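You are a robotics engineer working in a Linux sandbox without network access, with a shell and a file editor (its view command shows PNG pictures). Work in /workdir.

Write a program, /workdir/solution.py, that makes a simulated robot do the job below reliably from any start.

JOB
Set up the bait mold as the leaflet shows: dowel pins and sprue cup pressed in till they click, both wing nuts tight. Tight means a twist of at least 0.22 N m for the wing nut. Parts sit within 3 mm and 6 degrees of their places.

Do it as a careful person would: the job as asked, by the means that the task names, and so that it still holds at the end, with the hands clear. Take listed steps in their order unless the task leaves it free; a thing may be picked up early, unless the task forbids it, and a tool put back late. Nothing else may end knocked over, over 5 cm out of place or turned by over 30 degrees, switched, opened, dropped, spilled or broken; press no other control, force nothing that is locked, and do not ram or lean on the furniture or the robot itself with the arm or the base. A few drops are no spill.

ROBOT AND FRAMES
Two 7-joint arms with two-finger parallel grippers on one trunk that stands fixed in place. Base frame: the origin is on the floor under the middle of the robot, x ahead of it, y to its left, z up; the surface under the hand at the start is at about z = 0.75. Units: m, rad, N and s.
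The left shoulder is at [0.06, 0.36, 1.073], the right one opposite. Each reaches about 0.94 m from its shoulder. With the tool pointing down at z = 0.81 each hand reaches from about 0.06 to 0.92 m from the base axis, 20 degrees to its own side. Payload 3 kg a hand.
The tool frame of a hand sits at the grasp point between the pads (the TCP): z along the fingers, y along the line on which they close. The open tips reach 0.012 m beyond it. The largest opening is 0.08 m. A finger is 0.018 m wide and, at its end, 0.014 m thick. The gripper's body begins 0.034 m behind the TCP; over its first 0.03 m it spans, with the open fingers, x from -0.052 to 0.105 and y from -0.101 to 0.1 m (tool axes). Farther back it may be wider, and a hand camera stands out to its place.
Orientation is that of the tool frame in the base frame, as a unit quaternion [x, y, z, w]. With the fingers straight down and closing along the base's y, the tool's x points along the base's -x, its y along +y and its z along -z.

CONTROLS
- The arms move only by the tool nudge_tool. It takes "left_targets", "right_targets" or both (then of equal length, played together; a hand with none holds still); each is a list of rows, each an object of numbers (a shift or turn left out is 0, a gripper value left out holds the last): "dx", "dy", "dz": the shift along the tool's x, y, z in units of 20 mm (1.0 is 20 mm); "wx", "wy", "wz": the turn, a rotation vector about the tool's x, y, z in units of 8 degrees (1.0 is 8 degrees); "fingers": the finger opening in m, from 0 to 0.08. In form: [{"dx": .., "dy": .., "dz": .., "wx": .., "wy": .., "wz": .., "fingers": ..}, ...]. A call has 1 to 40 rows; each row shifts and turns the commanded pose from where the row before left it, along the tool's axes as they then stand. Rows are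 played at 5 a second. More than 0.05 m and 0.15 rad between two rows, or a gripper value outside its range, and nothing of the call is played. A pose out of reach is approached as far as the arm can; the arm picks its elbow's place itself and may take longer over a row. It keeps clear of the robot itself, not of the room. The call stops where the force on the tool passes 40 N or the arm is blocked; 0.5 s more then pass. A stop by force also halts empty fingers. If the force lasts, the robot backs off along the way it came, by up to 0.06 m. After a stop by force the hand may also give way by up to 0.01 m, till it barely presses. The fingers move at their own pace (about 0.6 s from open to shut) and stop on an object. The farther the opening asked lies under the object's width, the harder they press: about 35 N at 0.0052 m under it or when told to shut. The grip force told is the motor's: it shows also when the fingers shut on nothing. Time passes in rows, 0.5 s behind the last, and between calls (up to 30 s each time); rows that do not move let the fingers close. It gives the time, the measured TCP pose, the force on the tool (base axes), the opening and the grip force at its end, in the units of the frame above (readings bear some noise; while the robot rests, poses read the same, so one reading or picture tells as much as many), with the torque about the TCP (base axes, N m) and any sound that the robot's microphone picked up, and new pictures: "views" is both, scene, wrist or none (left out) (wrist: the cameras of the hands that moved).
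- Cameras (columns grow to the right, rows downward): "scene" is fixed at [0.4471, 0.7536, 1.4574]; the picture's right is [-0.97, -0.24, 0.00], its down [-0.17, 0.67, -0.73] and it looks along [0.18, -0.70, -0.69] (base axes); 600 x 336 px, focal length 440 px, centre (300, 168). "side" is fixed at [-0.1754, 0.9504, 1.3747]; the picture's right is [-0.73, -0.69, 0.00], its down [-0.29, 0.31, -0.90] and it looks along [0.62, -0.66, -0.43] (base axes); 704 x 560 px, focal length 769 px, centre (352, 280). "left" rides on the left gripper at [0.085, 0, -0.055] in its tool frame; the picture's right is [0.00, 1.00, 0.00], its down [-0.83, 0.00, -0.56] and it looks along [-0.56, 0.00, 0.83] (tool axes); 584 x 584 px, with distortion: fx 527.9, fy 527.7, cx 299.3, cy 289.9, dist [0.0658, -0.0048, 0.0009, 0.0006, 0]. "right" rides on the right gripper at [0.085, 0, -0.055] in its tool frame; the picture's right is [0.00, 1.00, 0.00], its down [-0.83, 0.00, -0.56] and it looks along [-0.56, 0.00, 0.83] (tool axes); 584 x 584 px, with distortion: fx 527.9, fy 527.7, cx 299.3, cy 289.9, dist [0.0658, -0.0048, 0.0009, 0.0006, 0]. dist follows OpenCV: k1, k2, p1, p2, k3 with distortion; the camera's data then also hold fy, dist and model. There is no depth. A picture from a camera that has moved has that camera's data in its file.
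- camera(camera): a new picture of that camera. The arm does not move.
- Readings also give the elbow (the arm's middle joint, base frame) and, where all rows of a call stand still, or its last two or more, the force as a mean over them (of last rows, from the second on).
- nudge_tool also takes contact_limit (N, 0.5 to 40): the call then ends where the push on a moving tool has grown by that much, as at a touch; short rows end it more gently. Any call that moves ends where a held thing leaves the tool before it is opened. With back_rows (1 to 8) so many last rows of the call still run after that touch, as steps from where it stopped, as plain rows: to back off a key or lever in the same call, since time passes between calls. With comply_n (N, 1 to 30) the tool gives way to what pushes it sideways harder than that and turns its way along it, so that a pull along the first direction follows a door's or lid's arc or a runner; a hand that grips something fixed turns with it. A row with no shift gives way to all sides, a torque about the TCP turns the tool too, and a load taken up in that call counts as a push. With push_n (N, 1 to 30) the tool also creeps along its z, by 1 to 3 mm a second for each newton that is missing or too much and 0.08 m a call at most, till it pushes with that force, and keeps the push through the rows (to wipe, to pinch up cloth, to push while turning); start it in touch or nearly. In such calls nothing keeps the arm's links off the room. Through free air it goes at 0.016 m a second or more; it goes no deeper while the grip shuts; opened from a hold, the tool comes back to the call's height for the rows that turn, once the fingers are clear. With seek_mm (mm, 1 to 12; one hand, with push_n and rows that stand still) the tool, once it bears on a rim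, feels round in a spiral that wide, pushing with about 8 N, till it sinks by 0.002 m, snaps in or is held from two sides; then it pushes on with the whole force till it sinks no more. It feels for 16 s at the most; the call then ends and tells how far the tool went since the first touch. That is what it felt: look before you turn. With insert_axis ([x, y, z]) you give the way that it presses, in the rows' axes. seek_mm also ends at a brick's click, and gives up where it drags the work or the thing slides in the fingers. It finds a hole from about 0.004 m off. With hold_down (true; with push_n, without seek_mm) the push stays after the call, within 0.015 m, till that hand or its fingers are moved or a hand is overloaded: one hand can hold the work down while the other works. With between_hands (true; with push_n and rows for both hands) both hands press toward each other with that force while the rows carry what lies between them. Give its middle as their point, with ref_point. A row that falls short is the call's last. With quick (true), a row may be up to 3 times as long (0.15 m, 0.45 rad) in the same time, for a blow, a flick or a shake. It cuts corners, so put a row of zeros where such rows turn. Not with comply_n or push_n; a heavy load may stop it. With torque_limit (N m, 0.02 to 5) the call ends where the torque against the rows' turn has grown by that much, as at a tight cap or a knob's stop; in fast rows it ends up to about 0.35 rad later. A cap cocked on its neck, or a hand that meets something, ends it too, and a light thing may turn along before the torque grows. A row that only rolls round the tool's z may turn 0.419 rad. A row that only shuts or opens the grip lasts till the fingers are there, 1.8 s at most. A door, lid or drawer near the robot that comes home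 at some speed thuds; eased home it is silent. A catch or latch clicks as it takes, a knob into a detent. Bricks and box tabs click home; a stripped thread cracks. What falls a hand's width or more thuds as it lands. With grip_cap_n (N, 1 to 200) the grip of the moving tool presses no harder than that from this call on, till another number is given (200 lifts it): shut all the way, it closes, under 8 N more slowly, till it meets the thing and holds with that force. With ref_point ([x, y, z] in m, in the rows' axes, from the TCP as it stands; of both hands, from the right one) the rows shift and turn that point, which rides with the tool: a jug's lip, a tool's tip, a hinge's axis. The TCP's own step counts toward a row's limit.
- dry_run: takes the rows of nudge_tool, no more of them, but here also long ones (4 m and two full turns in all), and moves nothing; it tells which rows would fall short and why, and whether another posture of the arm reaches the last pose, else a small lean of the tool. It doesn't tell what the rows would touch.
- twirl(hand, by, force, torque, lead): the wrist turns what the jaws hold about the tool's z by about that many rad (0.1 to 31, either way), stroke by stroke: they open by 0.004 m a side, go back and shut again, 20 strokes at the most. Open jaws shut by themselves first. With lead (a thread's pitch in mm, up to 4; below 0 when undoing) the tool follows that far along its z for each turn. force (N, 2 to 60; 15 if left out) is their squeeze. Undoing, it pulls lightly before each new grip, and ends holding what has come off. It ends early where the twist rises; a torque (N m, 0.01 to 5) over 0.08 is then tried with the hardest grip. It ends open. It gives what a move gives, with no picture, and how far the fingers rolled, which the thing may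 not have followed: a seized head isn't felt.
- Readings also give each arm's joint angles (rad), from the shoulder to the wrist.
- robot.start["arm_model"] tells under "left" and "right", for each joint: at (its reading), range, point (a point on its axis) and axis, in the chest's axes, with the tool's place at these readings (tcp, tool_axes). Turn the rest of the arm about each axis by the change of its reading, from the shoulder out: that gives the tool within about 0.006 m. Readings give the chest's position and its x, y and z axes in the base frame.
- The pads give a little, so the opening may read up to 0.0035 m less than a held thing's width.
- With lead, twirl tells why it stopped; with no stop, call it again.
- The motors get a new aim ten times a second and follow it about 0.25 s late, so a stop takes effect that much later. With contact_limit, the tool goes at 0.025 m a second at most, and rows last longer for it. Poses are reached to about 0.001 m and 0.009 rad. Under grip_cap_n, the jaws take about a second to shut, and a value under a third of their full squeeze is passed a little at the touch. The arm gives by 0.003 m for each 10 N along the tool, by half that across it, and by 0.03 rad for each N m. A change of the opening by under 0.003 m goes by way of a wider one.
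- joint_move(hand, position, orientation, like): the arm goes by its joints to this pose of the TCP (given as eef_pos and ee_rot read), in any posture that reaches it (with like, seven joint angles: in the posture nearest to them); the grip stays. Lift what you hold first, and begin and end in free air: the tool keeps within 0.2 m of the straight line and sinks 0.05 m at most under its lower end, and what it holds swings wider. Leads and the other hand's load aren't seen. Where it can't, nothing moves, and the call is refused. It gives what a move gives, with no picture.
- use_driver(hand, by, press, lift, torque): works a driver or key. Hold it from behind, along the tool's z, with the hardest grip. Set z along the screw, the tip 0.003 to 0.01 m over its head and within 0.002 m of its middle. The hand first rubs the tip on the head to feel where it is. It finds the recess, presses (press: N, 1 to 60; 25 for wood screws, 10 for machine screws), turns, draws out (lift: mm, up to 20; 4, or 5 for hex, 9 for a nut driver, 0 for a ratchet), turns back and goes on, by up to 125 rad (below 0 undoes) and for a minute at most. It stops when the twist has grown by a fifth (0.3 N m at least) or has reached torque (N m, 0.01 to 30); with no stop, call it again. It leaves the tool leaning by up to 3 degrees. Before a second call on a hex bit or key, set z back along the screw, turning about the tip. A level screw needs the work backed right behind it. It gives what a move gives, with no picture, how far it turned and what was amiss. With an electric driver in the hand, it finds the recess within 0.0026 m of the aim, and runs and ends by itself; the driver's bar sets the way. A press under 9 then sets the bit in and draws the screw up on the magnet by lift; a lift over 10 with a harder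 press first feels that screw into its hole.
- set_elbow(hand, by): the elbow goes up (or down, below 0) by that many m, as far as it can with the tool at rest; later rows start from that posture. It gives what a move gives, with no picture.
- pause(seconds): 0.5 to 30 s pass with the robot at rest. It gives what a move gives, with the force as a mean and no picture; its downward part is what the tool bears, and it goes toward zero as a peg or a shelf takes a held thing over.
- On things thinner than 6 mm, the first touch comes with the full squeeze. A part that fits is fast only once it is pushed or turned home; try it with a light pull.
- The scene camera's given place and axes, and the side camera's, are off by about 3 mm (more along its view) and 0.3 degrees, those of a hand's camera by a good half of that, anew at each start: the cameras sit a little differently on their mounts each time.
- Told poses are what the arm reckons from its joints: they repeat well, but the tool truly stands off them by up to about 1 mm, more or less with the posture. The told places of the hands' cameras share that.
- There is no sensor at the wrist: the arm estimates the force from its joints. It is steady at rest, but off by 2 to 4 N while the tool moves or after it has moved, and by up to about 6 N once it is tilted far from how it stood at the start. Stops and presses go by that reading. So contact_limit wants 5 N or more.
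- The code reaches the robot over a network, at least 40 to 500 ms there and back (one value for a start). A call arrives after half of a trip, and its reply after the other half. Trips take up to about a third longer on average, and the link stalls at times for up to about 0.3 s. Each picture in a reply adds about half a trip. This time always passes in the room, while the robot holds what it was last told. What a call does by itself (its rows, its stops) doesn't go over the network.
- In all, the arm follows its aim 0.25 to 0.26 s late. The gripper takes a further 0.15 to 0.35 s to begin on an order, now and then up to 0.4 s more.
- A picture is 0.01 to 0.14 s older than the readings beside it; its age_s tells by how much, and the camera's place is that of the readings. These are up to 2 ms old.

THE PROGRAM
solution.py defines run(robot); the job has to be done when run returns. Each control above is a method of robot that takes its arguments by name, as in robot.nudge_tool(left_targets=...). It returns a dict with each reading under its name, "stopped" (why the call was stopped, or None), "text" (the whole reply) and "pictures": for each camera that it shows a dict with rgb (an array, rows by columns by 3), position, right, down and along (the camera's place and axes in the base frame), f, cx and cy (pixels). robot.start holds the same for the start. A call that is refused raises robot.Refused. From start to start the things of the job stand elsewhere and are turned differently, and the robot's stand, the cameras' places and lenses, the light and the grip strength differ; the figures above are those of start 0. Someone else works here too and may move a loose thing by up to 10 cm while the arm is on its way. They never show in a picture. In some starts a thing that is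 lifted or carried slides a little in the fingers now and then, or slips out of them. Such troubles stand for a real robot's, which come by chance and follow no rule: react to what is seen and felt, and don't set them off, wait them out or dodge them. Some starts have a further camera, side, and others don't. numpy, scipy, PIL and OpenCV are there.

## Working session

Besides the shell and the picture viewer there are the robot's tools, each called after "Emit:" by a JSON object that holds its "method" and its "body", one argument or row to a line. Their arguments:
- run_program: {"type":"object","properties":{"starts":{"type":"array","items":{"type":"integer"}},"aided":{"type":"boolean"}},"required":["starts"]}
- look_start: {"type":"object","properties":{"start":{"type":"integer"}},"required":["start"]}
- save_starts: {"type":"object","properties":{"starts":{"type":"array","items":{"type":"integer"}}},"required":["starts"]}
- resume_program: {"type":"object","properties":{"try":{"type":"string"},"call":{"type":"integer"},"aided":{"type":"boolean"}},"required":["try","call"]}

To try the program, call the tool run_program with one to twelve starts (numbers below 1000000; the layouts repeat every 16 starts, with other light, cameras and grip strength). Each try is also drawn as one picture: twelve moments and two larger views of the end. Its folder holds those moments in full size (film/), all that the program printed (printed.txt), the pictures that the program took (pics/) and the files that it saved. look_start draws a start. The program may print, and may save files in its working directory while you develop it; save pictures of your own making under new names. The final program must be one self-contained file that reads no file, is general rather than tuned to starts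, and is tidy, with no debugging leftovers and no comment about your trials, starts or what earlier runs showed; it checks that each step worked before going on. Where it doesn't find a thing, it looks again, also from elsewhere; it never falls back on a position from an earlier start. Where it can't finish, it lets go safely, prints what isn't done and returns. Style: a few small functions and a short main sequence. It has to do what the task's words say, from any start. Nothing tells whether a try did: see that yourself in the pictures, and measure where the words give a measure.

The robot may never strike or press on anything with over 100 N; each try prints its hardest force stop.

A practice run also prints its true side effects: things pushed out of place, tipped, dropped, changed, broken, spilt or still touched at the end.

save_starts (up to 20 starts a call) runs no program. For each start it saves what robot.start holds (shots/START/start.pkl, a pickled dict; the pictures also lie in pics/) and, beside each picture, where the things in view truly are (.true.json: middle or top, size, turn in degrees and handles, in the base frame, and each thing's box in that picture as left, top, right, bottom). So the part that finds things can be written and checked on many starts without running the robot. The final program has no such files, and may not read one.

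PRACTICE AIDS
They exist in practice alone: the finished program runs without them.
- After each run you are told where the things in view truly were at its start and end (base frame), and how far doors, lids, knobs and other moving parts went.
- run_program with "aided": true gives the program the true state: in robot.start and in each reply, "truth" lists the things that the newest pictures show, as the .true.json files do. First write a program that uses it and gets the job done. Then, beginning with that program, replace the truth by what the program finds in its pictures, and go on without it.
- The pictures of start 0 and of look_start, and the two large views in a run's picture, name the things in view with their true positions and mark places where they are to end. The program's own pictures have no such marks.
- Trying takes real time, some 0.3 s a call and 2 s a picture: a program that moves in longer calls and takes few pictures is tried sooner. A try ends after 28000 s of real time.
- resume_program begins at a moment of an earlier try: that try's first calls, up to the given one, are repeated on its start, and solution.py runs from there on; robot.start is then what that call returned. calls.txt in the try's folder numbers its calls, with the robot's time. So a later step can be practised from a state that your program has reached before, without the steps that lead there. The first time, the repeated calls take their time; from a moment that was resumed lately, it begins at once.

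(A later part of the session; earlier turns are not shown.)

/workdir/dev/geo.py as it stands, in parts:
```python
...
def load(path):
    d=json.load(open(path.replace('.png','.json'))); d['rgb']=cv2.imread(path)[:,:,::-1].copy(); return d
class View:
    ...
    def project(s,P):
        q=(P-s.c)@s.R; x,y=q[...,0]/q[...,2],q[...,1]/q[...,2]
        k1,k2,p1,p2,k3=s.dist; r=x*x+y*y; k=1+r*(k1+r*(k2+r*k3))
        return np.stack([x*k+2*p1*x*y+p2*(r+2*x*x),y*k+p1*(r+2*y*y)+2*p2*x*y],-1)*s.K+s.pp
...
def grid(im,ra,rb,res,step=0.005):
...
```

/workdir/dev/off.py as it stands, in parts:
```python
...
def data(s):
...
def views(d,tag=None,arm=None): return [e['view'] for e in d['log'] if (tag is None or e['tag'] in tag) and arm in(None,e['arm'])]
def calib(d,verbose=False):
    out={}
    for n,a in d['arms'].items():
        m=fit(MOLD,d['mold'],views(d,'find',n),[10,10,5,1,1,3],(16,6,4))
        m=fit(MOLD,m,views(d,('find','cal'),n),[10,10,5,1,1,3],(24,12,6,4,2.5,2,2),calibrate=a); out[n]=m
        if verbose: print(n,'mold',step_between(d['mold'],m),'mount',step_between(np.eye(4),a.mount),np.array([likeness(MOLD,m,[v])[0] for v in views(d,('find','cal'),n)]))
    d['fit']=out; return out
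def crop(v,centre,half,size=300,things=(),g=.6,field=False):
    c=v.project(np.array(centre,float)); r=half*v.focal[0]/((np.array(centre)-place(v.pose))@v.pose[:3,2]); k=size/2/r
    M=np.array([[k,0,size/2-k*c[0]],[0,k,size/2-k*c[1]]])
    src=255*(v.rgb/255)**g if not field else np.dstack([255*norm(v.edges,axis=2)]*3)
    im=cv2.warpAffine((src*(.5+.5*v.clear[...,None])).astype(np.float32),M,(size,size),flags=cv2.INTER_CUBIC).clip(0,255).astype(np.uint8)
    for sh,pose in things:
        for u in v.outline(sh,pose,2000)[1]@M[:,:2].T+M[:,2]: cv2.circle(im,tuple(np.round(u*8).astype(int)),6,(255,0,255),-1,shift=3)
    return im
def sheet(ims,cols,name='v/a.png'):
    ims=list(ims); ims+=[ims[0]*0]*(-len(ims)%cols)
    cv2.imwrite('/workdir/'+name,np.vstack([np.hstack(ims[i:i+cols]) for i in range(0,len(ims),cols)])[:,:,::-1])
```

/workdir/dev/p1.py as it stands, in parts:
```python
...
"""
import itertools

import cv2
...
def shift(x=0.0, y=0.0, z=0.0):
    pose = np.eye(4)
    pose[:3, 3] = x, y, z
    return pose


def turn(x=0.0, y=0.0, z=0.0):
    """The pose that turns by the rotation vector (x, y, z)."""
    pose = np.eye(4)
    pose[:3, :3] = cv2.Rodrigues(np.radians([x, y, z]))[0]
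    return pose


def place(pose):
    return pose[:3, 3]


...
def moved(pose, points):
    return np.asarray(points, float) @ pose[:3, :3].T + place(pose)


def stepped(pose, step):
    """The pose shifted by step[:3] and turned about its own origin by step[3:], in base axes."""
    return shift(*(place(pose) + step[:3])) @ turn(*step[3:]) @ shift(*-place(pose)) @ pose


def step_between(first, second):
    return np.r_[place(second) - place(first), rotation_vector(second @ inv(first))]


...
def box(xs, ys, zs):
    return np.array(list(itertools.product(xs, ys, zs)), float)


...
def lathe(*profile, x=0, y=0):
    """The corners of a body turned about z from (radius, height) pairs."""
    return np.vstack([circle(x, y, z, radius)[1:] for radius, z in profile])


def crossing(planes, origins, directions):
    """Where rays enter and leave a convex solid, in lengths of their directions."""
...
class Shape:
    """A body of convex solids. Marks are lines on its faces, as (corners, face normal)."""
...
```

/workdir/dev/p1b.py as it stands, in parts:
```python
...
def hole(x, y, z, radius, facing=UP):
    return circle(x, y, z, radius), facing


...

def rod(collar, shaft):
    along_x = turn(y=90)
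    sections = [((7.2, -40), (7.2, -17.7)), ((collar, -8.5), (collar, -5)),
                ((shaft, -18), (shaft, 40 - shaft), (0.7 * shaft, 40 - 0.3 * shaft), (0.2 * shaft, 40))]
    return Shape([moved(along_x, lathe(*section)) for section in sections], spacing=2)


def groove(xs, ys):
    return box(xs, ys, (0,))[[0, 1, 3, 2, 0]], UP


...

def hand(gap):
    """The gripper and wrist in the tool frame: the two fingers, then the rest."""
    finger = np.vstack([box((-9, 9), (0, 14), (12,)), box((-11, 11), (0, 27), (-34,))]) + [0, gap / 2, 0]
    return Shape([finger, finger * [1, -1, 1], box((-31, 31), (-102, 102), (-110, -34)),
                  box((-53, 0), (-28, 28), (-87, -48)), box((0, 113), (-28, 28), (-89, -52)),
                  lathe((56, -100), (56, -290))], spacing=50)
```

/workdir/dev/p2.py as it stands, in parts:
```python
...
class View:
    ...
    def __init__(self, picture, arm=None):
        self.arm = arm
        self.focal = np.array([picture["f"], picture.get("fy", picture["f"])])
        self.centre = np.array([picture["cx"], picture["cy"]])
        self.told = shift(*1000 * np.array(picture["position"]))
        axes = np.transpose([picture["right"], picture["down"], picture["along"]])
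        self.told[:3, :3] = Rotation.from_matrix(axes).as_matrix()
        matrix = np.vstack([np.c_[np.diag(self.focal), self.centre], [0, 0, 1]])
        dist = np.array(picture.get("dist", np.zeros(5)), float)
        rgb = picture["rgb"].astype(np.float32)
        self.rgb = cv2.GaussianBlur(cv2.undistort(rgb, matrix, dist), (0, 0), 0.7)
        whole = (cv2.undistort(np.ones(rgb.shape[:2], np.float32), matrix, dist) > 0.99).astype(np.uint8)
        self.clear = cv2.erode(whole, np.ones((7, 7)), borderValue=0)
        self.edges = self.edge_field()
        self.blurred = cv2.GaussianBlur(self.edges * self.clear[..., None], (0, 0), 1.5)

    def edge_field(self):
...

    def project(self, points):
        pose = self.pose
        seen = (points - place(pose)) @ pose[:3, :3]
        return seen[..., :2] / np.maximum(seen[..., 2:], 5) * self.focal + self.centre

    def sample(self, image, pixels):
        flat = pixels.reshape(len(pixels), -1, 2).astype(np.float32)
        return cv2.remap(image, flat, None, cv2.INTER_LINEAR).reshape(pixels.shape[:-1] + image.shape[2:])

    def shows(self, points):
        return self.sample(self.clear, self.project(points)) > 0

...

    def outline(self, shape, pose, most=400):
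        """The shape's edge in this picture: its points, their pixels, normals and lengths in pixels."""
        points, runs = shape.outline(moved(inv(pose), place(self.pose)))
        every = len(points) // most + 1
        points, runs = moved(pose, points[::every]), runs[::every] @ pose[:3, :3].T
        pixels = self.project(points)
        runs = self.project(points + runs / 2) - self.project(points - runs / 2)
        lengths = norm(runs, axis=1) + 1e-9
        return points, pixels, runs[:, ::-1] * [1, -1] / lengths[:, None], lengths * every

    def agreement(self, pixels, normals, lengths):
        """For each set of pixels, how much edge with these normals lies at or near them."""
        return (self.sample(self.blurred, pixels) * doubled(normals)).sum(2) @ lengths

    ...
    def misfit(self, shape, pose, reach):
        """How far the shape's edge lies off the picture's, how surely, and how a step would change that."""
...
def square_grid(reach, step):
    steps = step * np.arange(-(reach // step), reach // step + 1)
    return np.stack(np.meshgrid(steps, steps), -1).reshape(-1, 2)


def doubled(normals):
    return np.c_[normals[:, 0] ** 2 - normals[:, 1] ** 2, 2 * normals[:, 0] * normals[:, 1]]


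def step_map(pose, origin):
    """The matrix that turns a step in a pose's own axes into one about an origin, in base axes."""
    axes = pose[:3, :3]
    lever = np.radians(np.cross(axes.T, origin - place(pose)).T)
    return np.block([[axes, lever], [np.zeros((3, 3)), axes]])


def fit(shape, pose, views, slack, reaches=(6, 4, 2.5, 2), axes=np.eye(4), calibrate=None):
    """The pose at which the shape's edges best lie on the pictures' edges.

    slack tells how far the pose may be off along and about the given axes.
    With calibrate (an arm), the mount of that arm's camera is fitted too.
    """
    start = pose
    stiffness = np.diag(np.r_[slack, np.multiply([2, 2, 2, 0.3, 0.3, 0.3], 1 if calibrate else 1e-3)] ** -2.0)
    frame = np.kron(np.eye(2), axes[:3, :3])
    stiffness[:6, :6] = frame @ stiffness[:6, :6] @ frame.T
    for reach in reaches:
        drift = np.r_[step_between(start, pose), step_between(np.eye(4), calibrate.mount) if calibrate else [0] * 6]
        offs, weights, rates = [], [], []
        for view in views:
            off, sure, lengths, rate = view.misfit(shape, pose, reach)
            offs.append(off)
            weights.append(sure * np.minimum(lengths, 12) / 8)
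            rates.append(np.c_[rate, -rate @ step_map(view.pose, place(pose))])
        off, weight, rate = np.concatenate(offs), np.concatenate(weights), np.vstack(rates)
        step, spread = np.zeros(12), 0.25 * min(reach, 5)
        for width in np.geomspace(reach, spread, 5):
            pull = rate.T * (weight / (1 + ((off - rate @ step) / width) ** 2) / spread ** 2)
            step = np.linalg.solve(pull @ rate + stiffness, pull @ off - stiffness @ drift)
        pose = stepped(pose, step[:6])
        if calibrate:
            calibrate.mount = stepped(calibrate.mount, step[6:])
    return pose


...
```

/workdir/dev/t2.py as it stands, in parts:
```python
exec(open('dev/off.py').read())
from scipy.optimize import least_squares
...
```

```bash
cd /workdir && python3 - <<'E'
s=open('dev/p2.py').read()
a=s.index('def fit(')
s=s[:a]+'''def fit(shape, start, views, slack, reaches=(6, 4, 2.5, 2), axes=np.eye(4), sway=0.4, calibrate=None):
    """The pose at which the shape's edges best lie on the pictures' edges, and what each picture says of it.

    slack tells how far the start may be off along and about the given axes, and sway how far each
    camera may be off its told place. With calibrate (an arm), that arm's camera mount is fitted too.
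    Each picture gives the length of edge that it bears out and the length that it should show, in pixels.
    """
    count = len(views)
    sways = np.outer(np.broadcast_to(sway, count), [1, 1, 1, 0.2, 0.2, 0.2])
    stiffness = np.r_[slack, 1.7, 1.7, 1.7, 0.2, 0.2, 0.2, sways.ravel()] ** -2.0
    frame, state = np.kron(np.eye(2), axes[:3, :3]), np.zeros(12 + 6 * count)
    pose = start
    for reach in reaches:
        found = [view.misfit(shape, stepped(pose, own), reach) for view, own in zip(views, state[12:].reshape(-1, 6))]
        off, sure, lengths, rate = (np.concatenate(column) for column in zip(*found))
        owner = np.repeat(np.arange(count), [len(each[0]) for each in found])
        rates = np.zeros((len(off), len(state)))
        for i, view in enumerate(views):
            mount = -step_map(view.pose, place(pose)) * bool(calibrate)
            rates[owner == i] = rate[owner == i] @ np.c_[frame, mount, np.kron(np.eye(count)[i], np.eye(6))]
        step, spread = np.zeros(len(state)), 0.25 * min(reach, 5)
        for width in np.geomspace(reach, spread, 5):
            weights = sure * np.minimum(lengths, 12) / 8 / (1 + ((off - rates @ step) / width) ** 2)
            pull = rates.T * weights / spread ** 2
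            step = np.linalg.solve(pull @ rates + np.diag(stiffness), pull @ off - stiffness * state)
        state += step
        pose = stepped(start, frame @ state[:6])
        if calibrate:
            calibrate.mount = stepped(np.eye(4), state[6:12])
    borne = lengths * sure * np.exp(-((off - rates @ step) / 1.2) ** 2)
    return Match(pose, np.bincount(owner, borne, count), np.bincount(owner, lengths, count))


class Match(collections.namedtuple("Match", "pose borne shown")):
    @property
    def share(self):
        return self.borne.sum() / max(self.shown.sum(), 1)


'''
open('dev/p2.py','w').write(s)
s=open('dev/p1.py').read().replace("import itertools\n","import collections\nimport itertools\n"); open('dev/p1.py','w').write(s)
s=open('dev/off.py').read()
a=s.index('def calib('); b=s.index('def crop(')
s=s[:a]+'''def calib(d,verbose=False,tags=('find','cal')):
    out={}
    for n,a in d['arms'].items():
        a.mount=np.eye(4)
        m=fit(MOLD,d['mold'],views(d,'find',n),[10,10,5,1,1,3],(16,6,4)).pose
        r=fit(MOLD,m,views(d,tags,n),[10,10,5,.3,.3,3],(24,12,6,4,2.5,2,2),sway=.25,calibrate=a); m=out[n]=r.pose
        if verbose: print(n,'mold',step_between(d['mold'],m),'mount',step_between(np.eye(4),a.mount),r.borne/(r.shown+1))
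    d['fit']=out; return out
'''+s[b:]
open('dev/off.py','w').write(s)
E
cat > dev/t1.py <<'E'
exec(open('dev/off.py').read())
A=[];B=[];C=[]
for s in range(16):
    d=data(s); o=calib(d,s in(0,12)); m1={n:step_between(np.eye(4),a.mount) for n,a in d['arms'].items()}
    o2=calib(d,s in(0,12),('find','cal','survey'))
    for n in o: A.append(np.r_[step_between(d['mold'],o[n]),m1[n]]); B.append(np.r_[step_between(d['mold'],o2[n]),step_between(np.eye(4),d['arms'][n].mount)])
A,B=np.array(A),np.array(B)
for X in (A,B,A-B): print(X.mean(0),'\n',X.std(0),'\n',abs(X).max(0),'\n')
E
python3 dev/t1.py
```

```text
left mold [ 0.76  0.74 -1.64  0.07 -0.18 -0.37] mount [ 0.07  2.16 -1.49 -0.06 -0.16  0.29] [0.78 0.7  0.78 0.76 0.89]
right mold [ 0.42 -0.19 -0.65  0.03 -0.12  0.1 ] mount [-0.53 -0.62  0.3   0.09  0.07 -0.02] [0.76 0.72 0.74 0.76 0.88]
left mold [ 0.8   0.88 -1.6  -0.   -0.11 -0.12] mount [ 0.05  1.91 -1.66 -0.14 -0.19  0.04] [0.78 0.7  0.78 0.76 0.89 0.73 0.81 0.62]
right mold [ 0.45 -0.23 -0.71  0.04 -0.12  0.02] mount [-0.42 -0.66  0.34  0.09  0.05  0.05] [0.76 0.72 0.74 0.76 0.88 0.85 0.69 0.78 0.  ]
left mold [ 1.37 -1.39  0.49 -0.08 -0.2   0.22] mount [2.9  0.33 2.94 0.09 0.16 0.05] [0.68 0.64 0.69 0.73 0.84]
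right mold [ 0.42  1.07 -0.08  0.05 -0.16  0.11] mount [ 1.93  0.91  2.33  0.02 -0.06 -0.07] [0.72 0.7  0.75 0.76 0.89]
left mold [ 1.24 -1.48  0.68 -0.07 -0.21 -0.  ] mount [3.31 0.47 2.77 0.09 0.05 0.24] [0.68 0.64 0.69 0.73 0.83 0.64 0.67 0.53]
right mold [ 0.39  1.03 -0.04  0.07 -0.16  0.08] mount [ 2.    0.91  2.26  0.01 -0.06 -0.04] [0.72 0.7  0.74 0.76 0.89 0.75 0.66 0.67 0.  ]
[ 0.52  0.05 -0.54 -0.01 -0.11  0.03  0.02  0.34  0.25  0.03  0.02  0.01] 
 [0.74 0.81 0.62 0.08 0.09 0.12 1.23 0.91 1.86 0.09 0.1  0.1 ] 
 [2.15 2.42 2.39 0.18 0.23 0.37 2.9  2.16 4.08 0.24 0.26 0.29] 

[ 0.49  0.04 -0.37 -0.   -0.11  0.01  0.09  0.38  0.08  0.01  0.01  0.03] 
 [0.73 0.83 0.63 0.08 0.09 0.06 1.27 0.91 1.87 0.09 0.11 0.11] 
 [2.02 2.48 1.83 0.17 0.25 0.14 3.31 2.07 4.3  0.21 0.31 0.26] 

[ 0.03  0.01 -0.18 -0.   -0.    0.02 -0.07 -0.04  0.17  0.02  0.02 -0.01] 
 [0.06 0.04 0.15 0.02 0.02 0.09 0.14 0.1  0.12 0.02 0.04 0.09] 
 [0.17 0.14 0.56 0.07 0.07 0.25 0.42 0.26 0.53 0.08 0.11 0.25] 
```

```bash
cd /workdir && cat >> dev/off.py <<'E'
def ready(s):
    d=data(s); calib(d,tags=('find','cal','survey')); return d
def ortho(d,z,xs,ys,res,V=None):
    m=d['fit']['right']; Y,X=np.meshgrid(np.arange(*ys,res),np.arange(*xs,res)); P=moved(m,np.dstack([X,Y,0*X+z]))
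    V=V or views(d,('find','survey')); best=np.full(X.shape,1e9); im=np.zeros(X.shape+(3,),np.uint8)
    for v in V:
        dist=norm(P-place(v.pose),axis=2)+1e9*~v.shows(P); k=dist<best; best[k]=dist[k]; im[k]=v.sample(v.rgb,v.project(P))[k]
    return im
E
cat > dev/t2.py <<'E'
exec(open('dev/off.py').read())
from geo import grid
d=ready(8)
im=ortho(d,-18,(-130,230),(-330,330),.4); sheet([grid(im,(-.33,.33),(-.13,.23),4e-4,.01)],1)
E
python3 dev/t2.py
```

```text
(no output)
```

View /workdir/v/a.png

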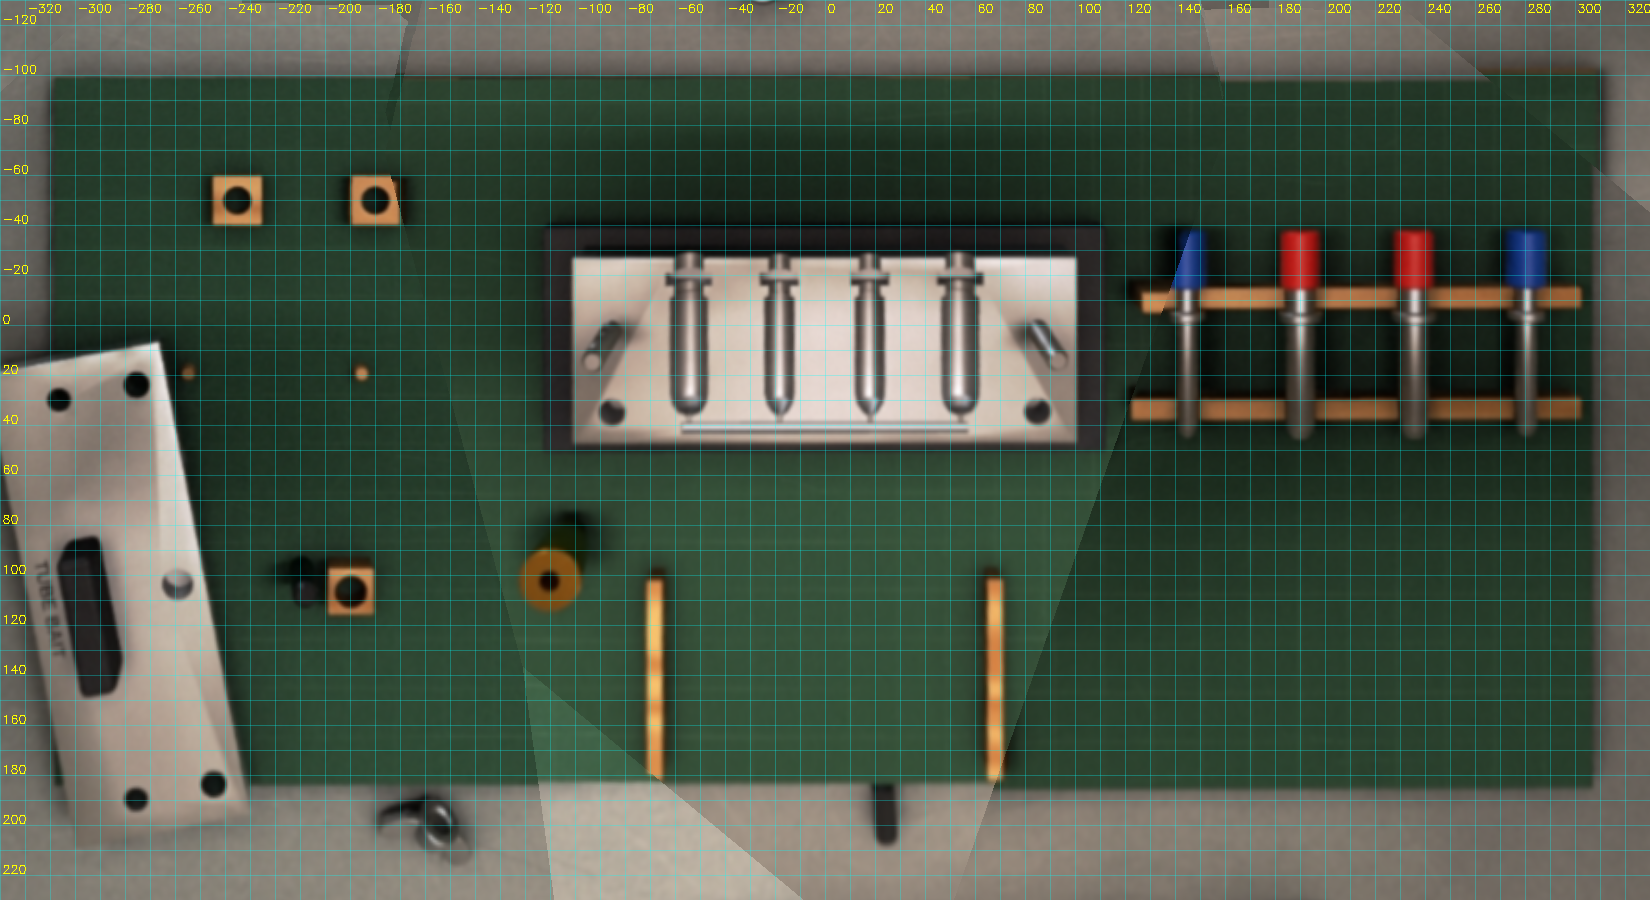

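```bash
cd /workdir && cat > dev/t2.py <<'E'
exec(open('dev/off.py').read())
def flat(xs,ys,marks=()): return Shape([box(xs,ys,(-.06,0))],marks)
def disc(r): return Shape([lathe((r,-.06),(r,0))])
F={'s1':(flat((-10,10),(-10,10),[hole(0,0,0,5.5)]),(-50,-235,-18)),'s2':(flat((-10,10),(-10,10),[hole(0,0,0,5.5)]),(-50,-180,-18)),'s3':(flat((-9.5,9.5),(-9.5,9.5),[hole(0,0,0,6.5)]),(106,-190,-18)),
'p1':(disc(2.5),(20,-255,-18)),'p2':(disc(2.5),(20,-185,-18)),'t1':(flat((-40,40),(-3,3)),(141,-68,-18)),'t2':(flat((-40,40),(-3,3)),(141,68,-18)),'r1':(flat((-4,4),(-90,90)),(-12,212,-12)),'r2':(flat((-4,4),(-90,90)),(30,212,-12)),
'board':(flat((-145,145),(-310,310)),(46,0,-26)),'plate':(flat((-44,44),(-112,112)),(4,0,-18))}
R={k:[] for k in F}; RR=[]
for s in (8,3,0,7,9,10,13,15):
    d=ready(s); V=views(d)
    m=stepped(d['fit']['right'],step_between(d['fit']['right'],d['fit']['left'])/2)
    for k,(sh,p) in F.items():
        r=fit(sh,m@shift(*p),V,[3,3,5,.1,.1,.5],(6,4,3,2),sway=.5); R[k].append(np.r_[place(inv(m)@r.pose),r.share])
    RR.append([np.r_[step_between(m@shift(0,y,0),(r:=fit(sh,m@shift(1,y,-9.5),V,[3,3,3,.01,3,3],(6,4,3,2),sway=.5)).pose),r.share] for sh,y in ((THIN_ROD,146),(THICK_ROD,190),(THICK_ROD,234),(THIN_ROD,278))])
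for k in R: print(k,np.median(R[k],0),np.std(R[k],0))
print(np.median(RR,0))
ims=[]
for s,i in ((1,0),(8,1),(9,2),(4,3),(12,4)):
    pass
E
python3 dev/t2.py
```

```text
s1 [ -49.3  -234.68  -18.89    0.84] [0.73 0.52 0.46 0.03]
s2 [ -49.89 -180.    -17.21    0.83] [0.43 0.43 0.36 0.02]
s3 [ 105.66 -189.72  -16.5     0.73] [0.58 0.38 0.78 0.03]
p1 [  19.92 -254.75  -20.86    0.81] [0.64 0.4  0.5  0.04]
p2 [  19.77 -184.79  -20.67    0.79] [0.54 0.34 0.31 0.07]
t1 [139.66 -67.91 -18.06   0.92] [0.8  0.42 0.78 0.34]
t2 [139.38  67.87 -17.71   0.19] [2.23 1.42 2.75 0.33]
r1 [-13.05 214.01 -11.39   0.66] [0.43 0.38 0.47 0.01]
r2 [ 30.04 213.82 -11.12   0.71] [0.34 0.3  0.42 0.01]
board [ 44.46  -0.43 -26.64   0.83] [0.58 0.28 0.38 0.03]
plate [  3.43   0.09 -18.89   0.73] [0.19 0.25 0.4  0.04]
[[ -0.07  -0.08 -10.2   -0.    -0.1   -0.11   0.44]
 [  0.33  -0.37  -8.72   0.    -1.01  -0.05   0.49]
 [  0.34  -0.3   -8.81  -0.    -1.15  -0.17   0.52]
 [  0.18  -0.05 -10.86   0.     0.19  -0.08   0.48]]
```

```bash
cd /workdir
python3 - <<'E'
s=open('dev/p1b.py').read()
a=s.index('def rod('); b=s.index('def groove')
s=s[:a]+'''def rod(collar, shaft):
    """A core rod along x, with the middle of its handle at the origin."""
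    sections = [((7.2, -11), (7.2, 11.3)), ((collar, 20.5), (collar, 24)),
                ((shaft, 11), (shaft, 69 - shaft), (0.7 * shaft, 69 - 0.3 * shaft), (0.2 * shaft, 69))]
    return Shape([moved(turn(y=90), lathe(*section)) for section in sections], spacing=2)


'''+s[b:]
a=s.index('BOARD = '); b=s.index('def hand(')
s=s[:a]+'''LEAFLET = Shape([np.vstack([box((0, 193), (-210, 210), (0,)), box((193,), (-210, 210), (265,))])], spacing=10)

# What is fixed to the work board, in the mold's frame.
TABLE_LEVEL = -36.3
BOARD = Shape([box((-100, 190), (-310, 310), (TABLE_LEVEL, -26.3))], spacing=10)
PLATE = Shape([box((-40.5, 47.5), (-112, 112), (-26, -18.5))], spacing=10)
HOLDERS = Shape([box((x - long, x + long), (y - wide, y + wide), (-26, top)) for x, y, long, wide, top in
                 [(-50, -235, 10, 10, -18), (-50, -180, 10, 10, -18), (105, -190, 10, 10, -17),
                  (20, -255, 2.5, 2.5, -20.5), (20, -185, 2.5, 2.5, -20.5), (140, -68, 40, 3, -18), (140, 68, 40, 3, -18)]
                 + [(x, 212, 4, 90, -14.3) for x in (-13, 30)]
                 + [(x, y, 4, 16, -11.3) for x in (-13, 30) for y in (168, 212, 256)]], spacing=10)


'''+s[b:]
open('dev/p1b.py','w').write(s)
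s=open('dev/p2.py').read()
s=s.replace("        self.blurred = cv2.GaussianBlur(self.edges * self.clear[..., None], (0, 0), 1.5)\n","        self.blurs = {}\n")
s=s.replace('''    def agreement(self, pixels, normals, lengths):''','''    def without(self, covered):
        """This view with the covered pixels left out."""
        view = copy.copy(self)
        view.clear, view.blurs = self.clear * (covered == 0), {}
        return view

    def blurred(self, width):
        if width not in self.blurs:
            field = cv2.GaussianBlur(self.edges * self.clear[..., None], (0, 0), width) * max(1, width / 2)
            self.blurs[width] = np.dstack([field, self.clear])
        return self.blurs[width]

    def agreement(self, pixels, normals, lengths, width=1.5):''')
s=s.replace("        return (self.sample(self.blurred, pixels) * doubled(normals)).sum(2) @ lengths",
"""        weights = np.c_[doubled(normals), np.full(len(normals), -0.15)] * lengths[:, None]
        return self.sample(self.blurred(width), pixels).reshape(len(pixels), -1) @ weights.ravel().astype(np.float32)""")
s=s.replace('''    def outline(self, shape, pose, most=400):''','''    def trace(self, shape, pose, margin=4):
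        """A picture that is 1 along the shape's edges."""
        traced = np.zeros_like(self.clear)
        points, runs = shape.outline(moved(inv(pose), place(self.pose)))
        ends = self.project(moved(pose, np.stack([points - runs / 2, points + runs / 2], 1)))
        return cv2.polylines(traced, list(ends.astype(np.int32)), False, 1, 2 * margin + 1)

    def outline(self, shape, pose, most=400):''')
s+='''class Relief:
    """The height of whatever stands at each spot around the mold."""
    CELL, CELLS = 2, (480, 620)

    def __init__(self, mold):
        self.origin = place(mold)[:2] - [380, 620]
        self.heights = np.full(self.CELLS, place(mold)[2] + TABLE_LEVEL, np.float32)

    def cells(self, points):
        return np.clip(np.rint((points[..., :2] - self.origin) / self.CELL).astype(int), 0, np.subtract(self.CELLS, 1))

    def at(self, points):
        cells = self.cells(points)
        return self.heights[cells[..., 0], cells[..., 1]]

    def plus(self, things):
        relief = copy.copy(self)
        relief.heights = self.heights.copy()
        for shape, pose in things:
            back = inv(pose)
            for solid, planes in zip(shape.solids, shape.planes):
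                cells = self.cells(moved(pose, solid))
                window = tuple(slice(low, high + 1) for low, high in zip(cells.min(0), cells.max(0)))
                spots = np.moveaxis(np.mgrid[window], 0, -1) * self.CELL + self.origin
                enter, leave = crossing(planes, moved(back, np.insert(spots, 2, 2000, -1)), -back[:3, 2])
                relief.heights[window] = np.maximum(relief.heights[window], np.where(enter < leave, 2000 - enter, 0))
        return relief

    def widened(self, margin):
        relief = copy.copy(self)
        disc = cv2.getStructuringElement(cv2.MORPH_ELLIPSE, (2 * round(margin / self.CELL) + 1,) * 2)
        relief.heights = cv2.dilate(self.heights, disc)
        return relief


def scan(shape, turns, spots, views, ground, width=1.5):
    """For each turn of the shape, where among the spots (x, y) it best rests on the ground; best first."""
    found = []
    for turned in turns:
        low = moved(turned, shape.points[::len(shape.points) // 150 + 1])
        low = low[low[:, 2] < low[:, 2].min() + 11]
        places = np.c_[spots, (ground.at(spots[:, None] + low[:, :2]) - low[:, 2]).max(1)]
        middle = places.mean(0)
        scores = np.zeros(len(spots))
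        for view in views:
            points, _, normals, lengths = view.outline(shape, shift(*middle) @ turned, most=60)
            scores += view.agreement(view.project(points, places - middle), normals, lengths, width)
        found.append((scores.max(), shift(*places[scores.argmax()]) @ turned))
    return sorted(found, key=lambda each: -each[0])


'''
s=s.replace('''    def project(self, points):
        pose = self.pose
        seen = (points - place(pose)) @ pose[:3, :3]
''','''    def project(self, points, shifts=None):
        """The points' pixels; with shifts, one set of them for each."""
        pose = self.pose
        seen = (points - place(pose)) @ pose[:3, :3]
        if shifts is not None:
            seen = seen + (shifts @ pose[:3, :3])[:, None]
''')
open('dev/p2.py','w').write(s)
s=open('dev/p1.py').read().replace("import collections\n","import collections\nimport copy\n"); open('dev/p1.py','w').write(s)
E
cat > dev/t2.py <<'E'
exec(open('dev/off.py').read())
import json
ims=[]
for s in (0,3,5,8,11,13):
    d=ready(s); m=d['fit']['right']; V=views(d,('find','survey'))
    L=[t for f in glob.glob(f'shots/{s}/pics/*.true.json') for t in json.load(open(f)) if t['name']=='leaflet']
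    ground=Relief(m); t=time.time(); best=[]
    for x in (240,320):
        for y in range(-240,241,80):
            best+=scan(LEAFLET,[turn(z=a) for a in range(-30,31,3)],place(m)[:2]+[x,y]+square_grid(40,8),V,ground,5)[:1]
    best.sort(key=lambda b:-b[0]); r=fit(LEAFLET,best[0][1],V,[20,20,1,.2,.2,5],(12,8,5,3),sway=1)
    print(s,time.time()-t,[round(b[0]) for b in best[:4]],step_between(m,r.pose),r.share,moved(r.pose,[96.5,0,132]),L[:1] and (L[0]['centre'],L[0]['size'],L[0]['yaw']))
    ims+=[crop(v,place(v.pose)+v.pose[:3,2]*100,56,400,[(LEAFLET,r.pose),(BOARD,m),(HOLDERS,m)]) for v in (V[1],V[-2])]
sheet(ims,4)
E
python3 dev/t2.py
```

```text
Traceback (most recent call last):
  File "/workdir/dev/t2.py", line 6, in <module>
    L=[t for f in glob.glob(f'shots/{s}/pics/*.true.json') for t in json.load(open(f)) if t['name']=='leaflet']
                                                                                          ~^^^^^^^^
TypeError: string indices must be integers, not 'str'
```

View /workdir/v/a.png

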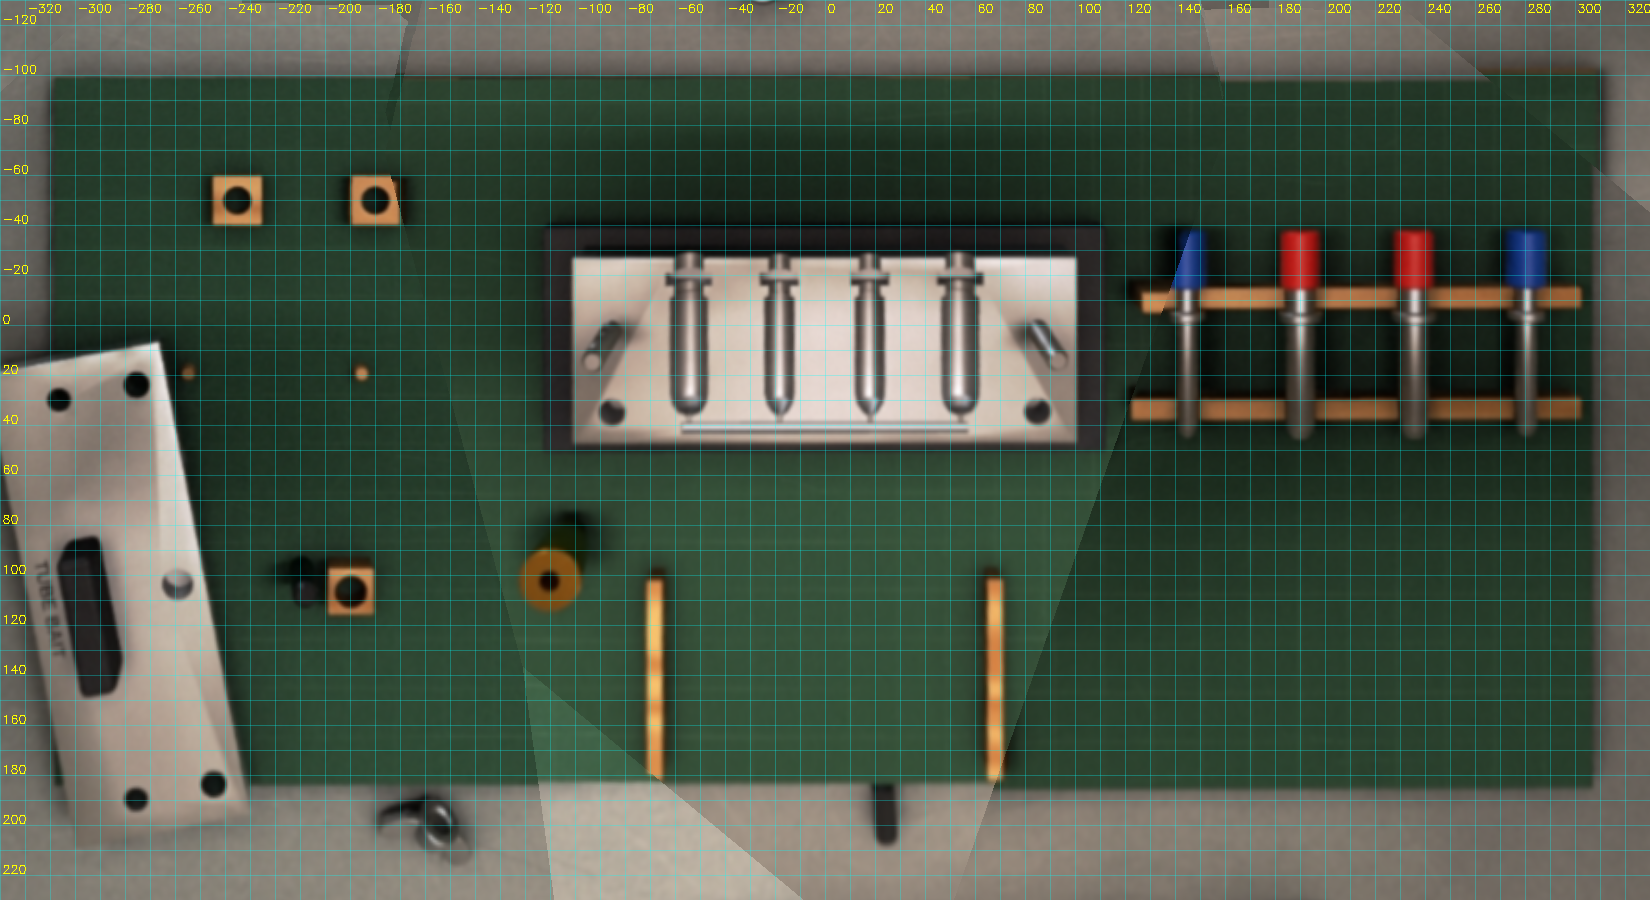

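```bash
cd /workdir && echo "import os; os.path.exists('/workdir/v/a.png') and os.remove('/workdir/v/a.png')" >> dev/off.py && python3 - <<'E'
import json; d=json.load(open('shots/0/pics/000_scene.true.json')); print(d.keys())
s=open('dev/t2.py').read().replace("for t in json.load(open(f)) if","for t in json.load(open(f))['things'] if"); open('dev/t2.py','w').write(s)
E
python3 dev/t2.py
```

```text
dict_keys(['time_s', 'things'])
0 1.2113754749298096 [3600, 3046, 2588, 2406] [225.39  74.73 -33.99  -0.33   0.01  -2.62] 0.8694767311940848 [909.5  170.81 883.5 ] ([0.907, 0.171, 0.883], [0.42, 0.193, 0.265], -92.0)
3 1.1994633674621582 [2926, 2539, 2222, 1838] [246.91  54.27 -34.54  -0.37  -0.    -2.23] 0.9371360742502206 [980.84  52.53 883.89] []
5 1.2208778858184814 [2786, 2047, 1956, 1845] [261.93 136.91 -34.28   0.07   0.08 -11.22] 0.9199590098693817 [894.02 218.04 883.7 ] ([0.892, 0.218, 0.883], [0.42, 0.193, 0.265], -101.0)
8 1.2045214176177979 [2831, 2772, 2593, 2464] [277.76  -8.73 -36.05  -0.19   0.08   7.18] 0.9625895678030919 [1011.2   104.02  880.12] []
11 1.1801033020019531 [3119, 3096, 2397, 2145] [271.39 -40.78 -34.93   0.11   0.07   8.76] 0.9705444804438971 [1054.84   24.17  883.43] []
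13 1.1456809043884277 [2731, 2156, 1971, 1838] [238.29  78.16 -34.    -0.36  -0.09  -2.13] 0.9228486837347274 [871.68 125.94 883.37] ([0.87, 0.125, 0.883], [0.42, 0.193, 0.265], -92.0)
```

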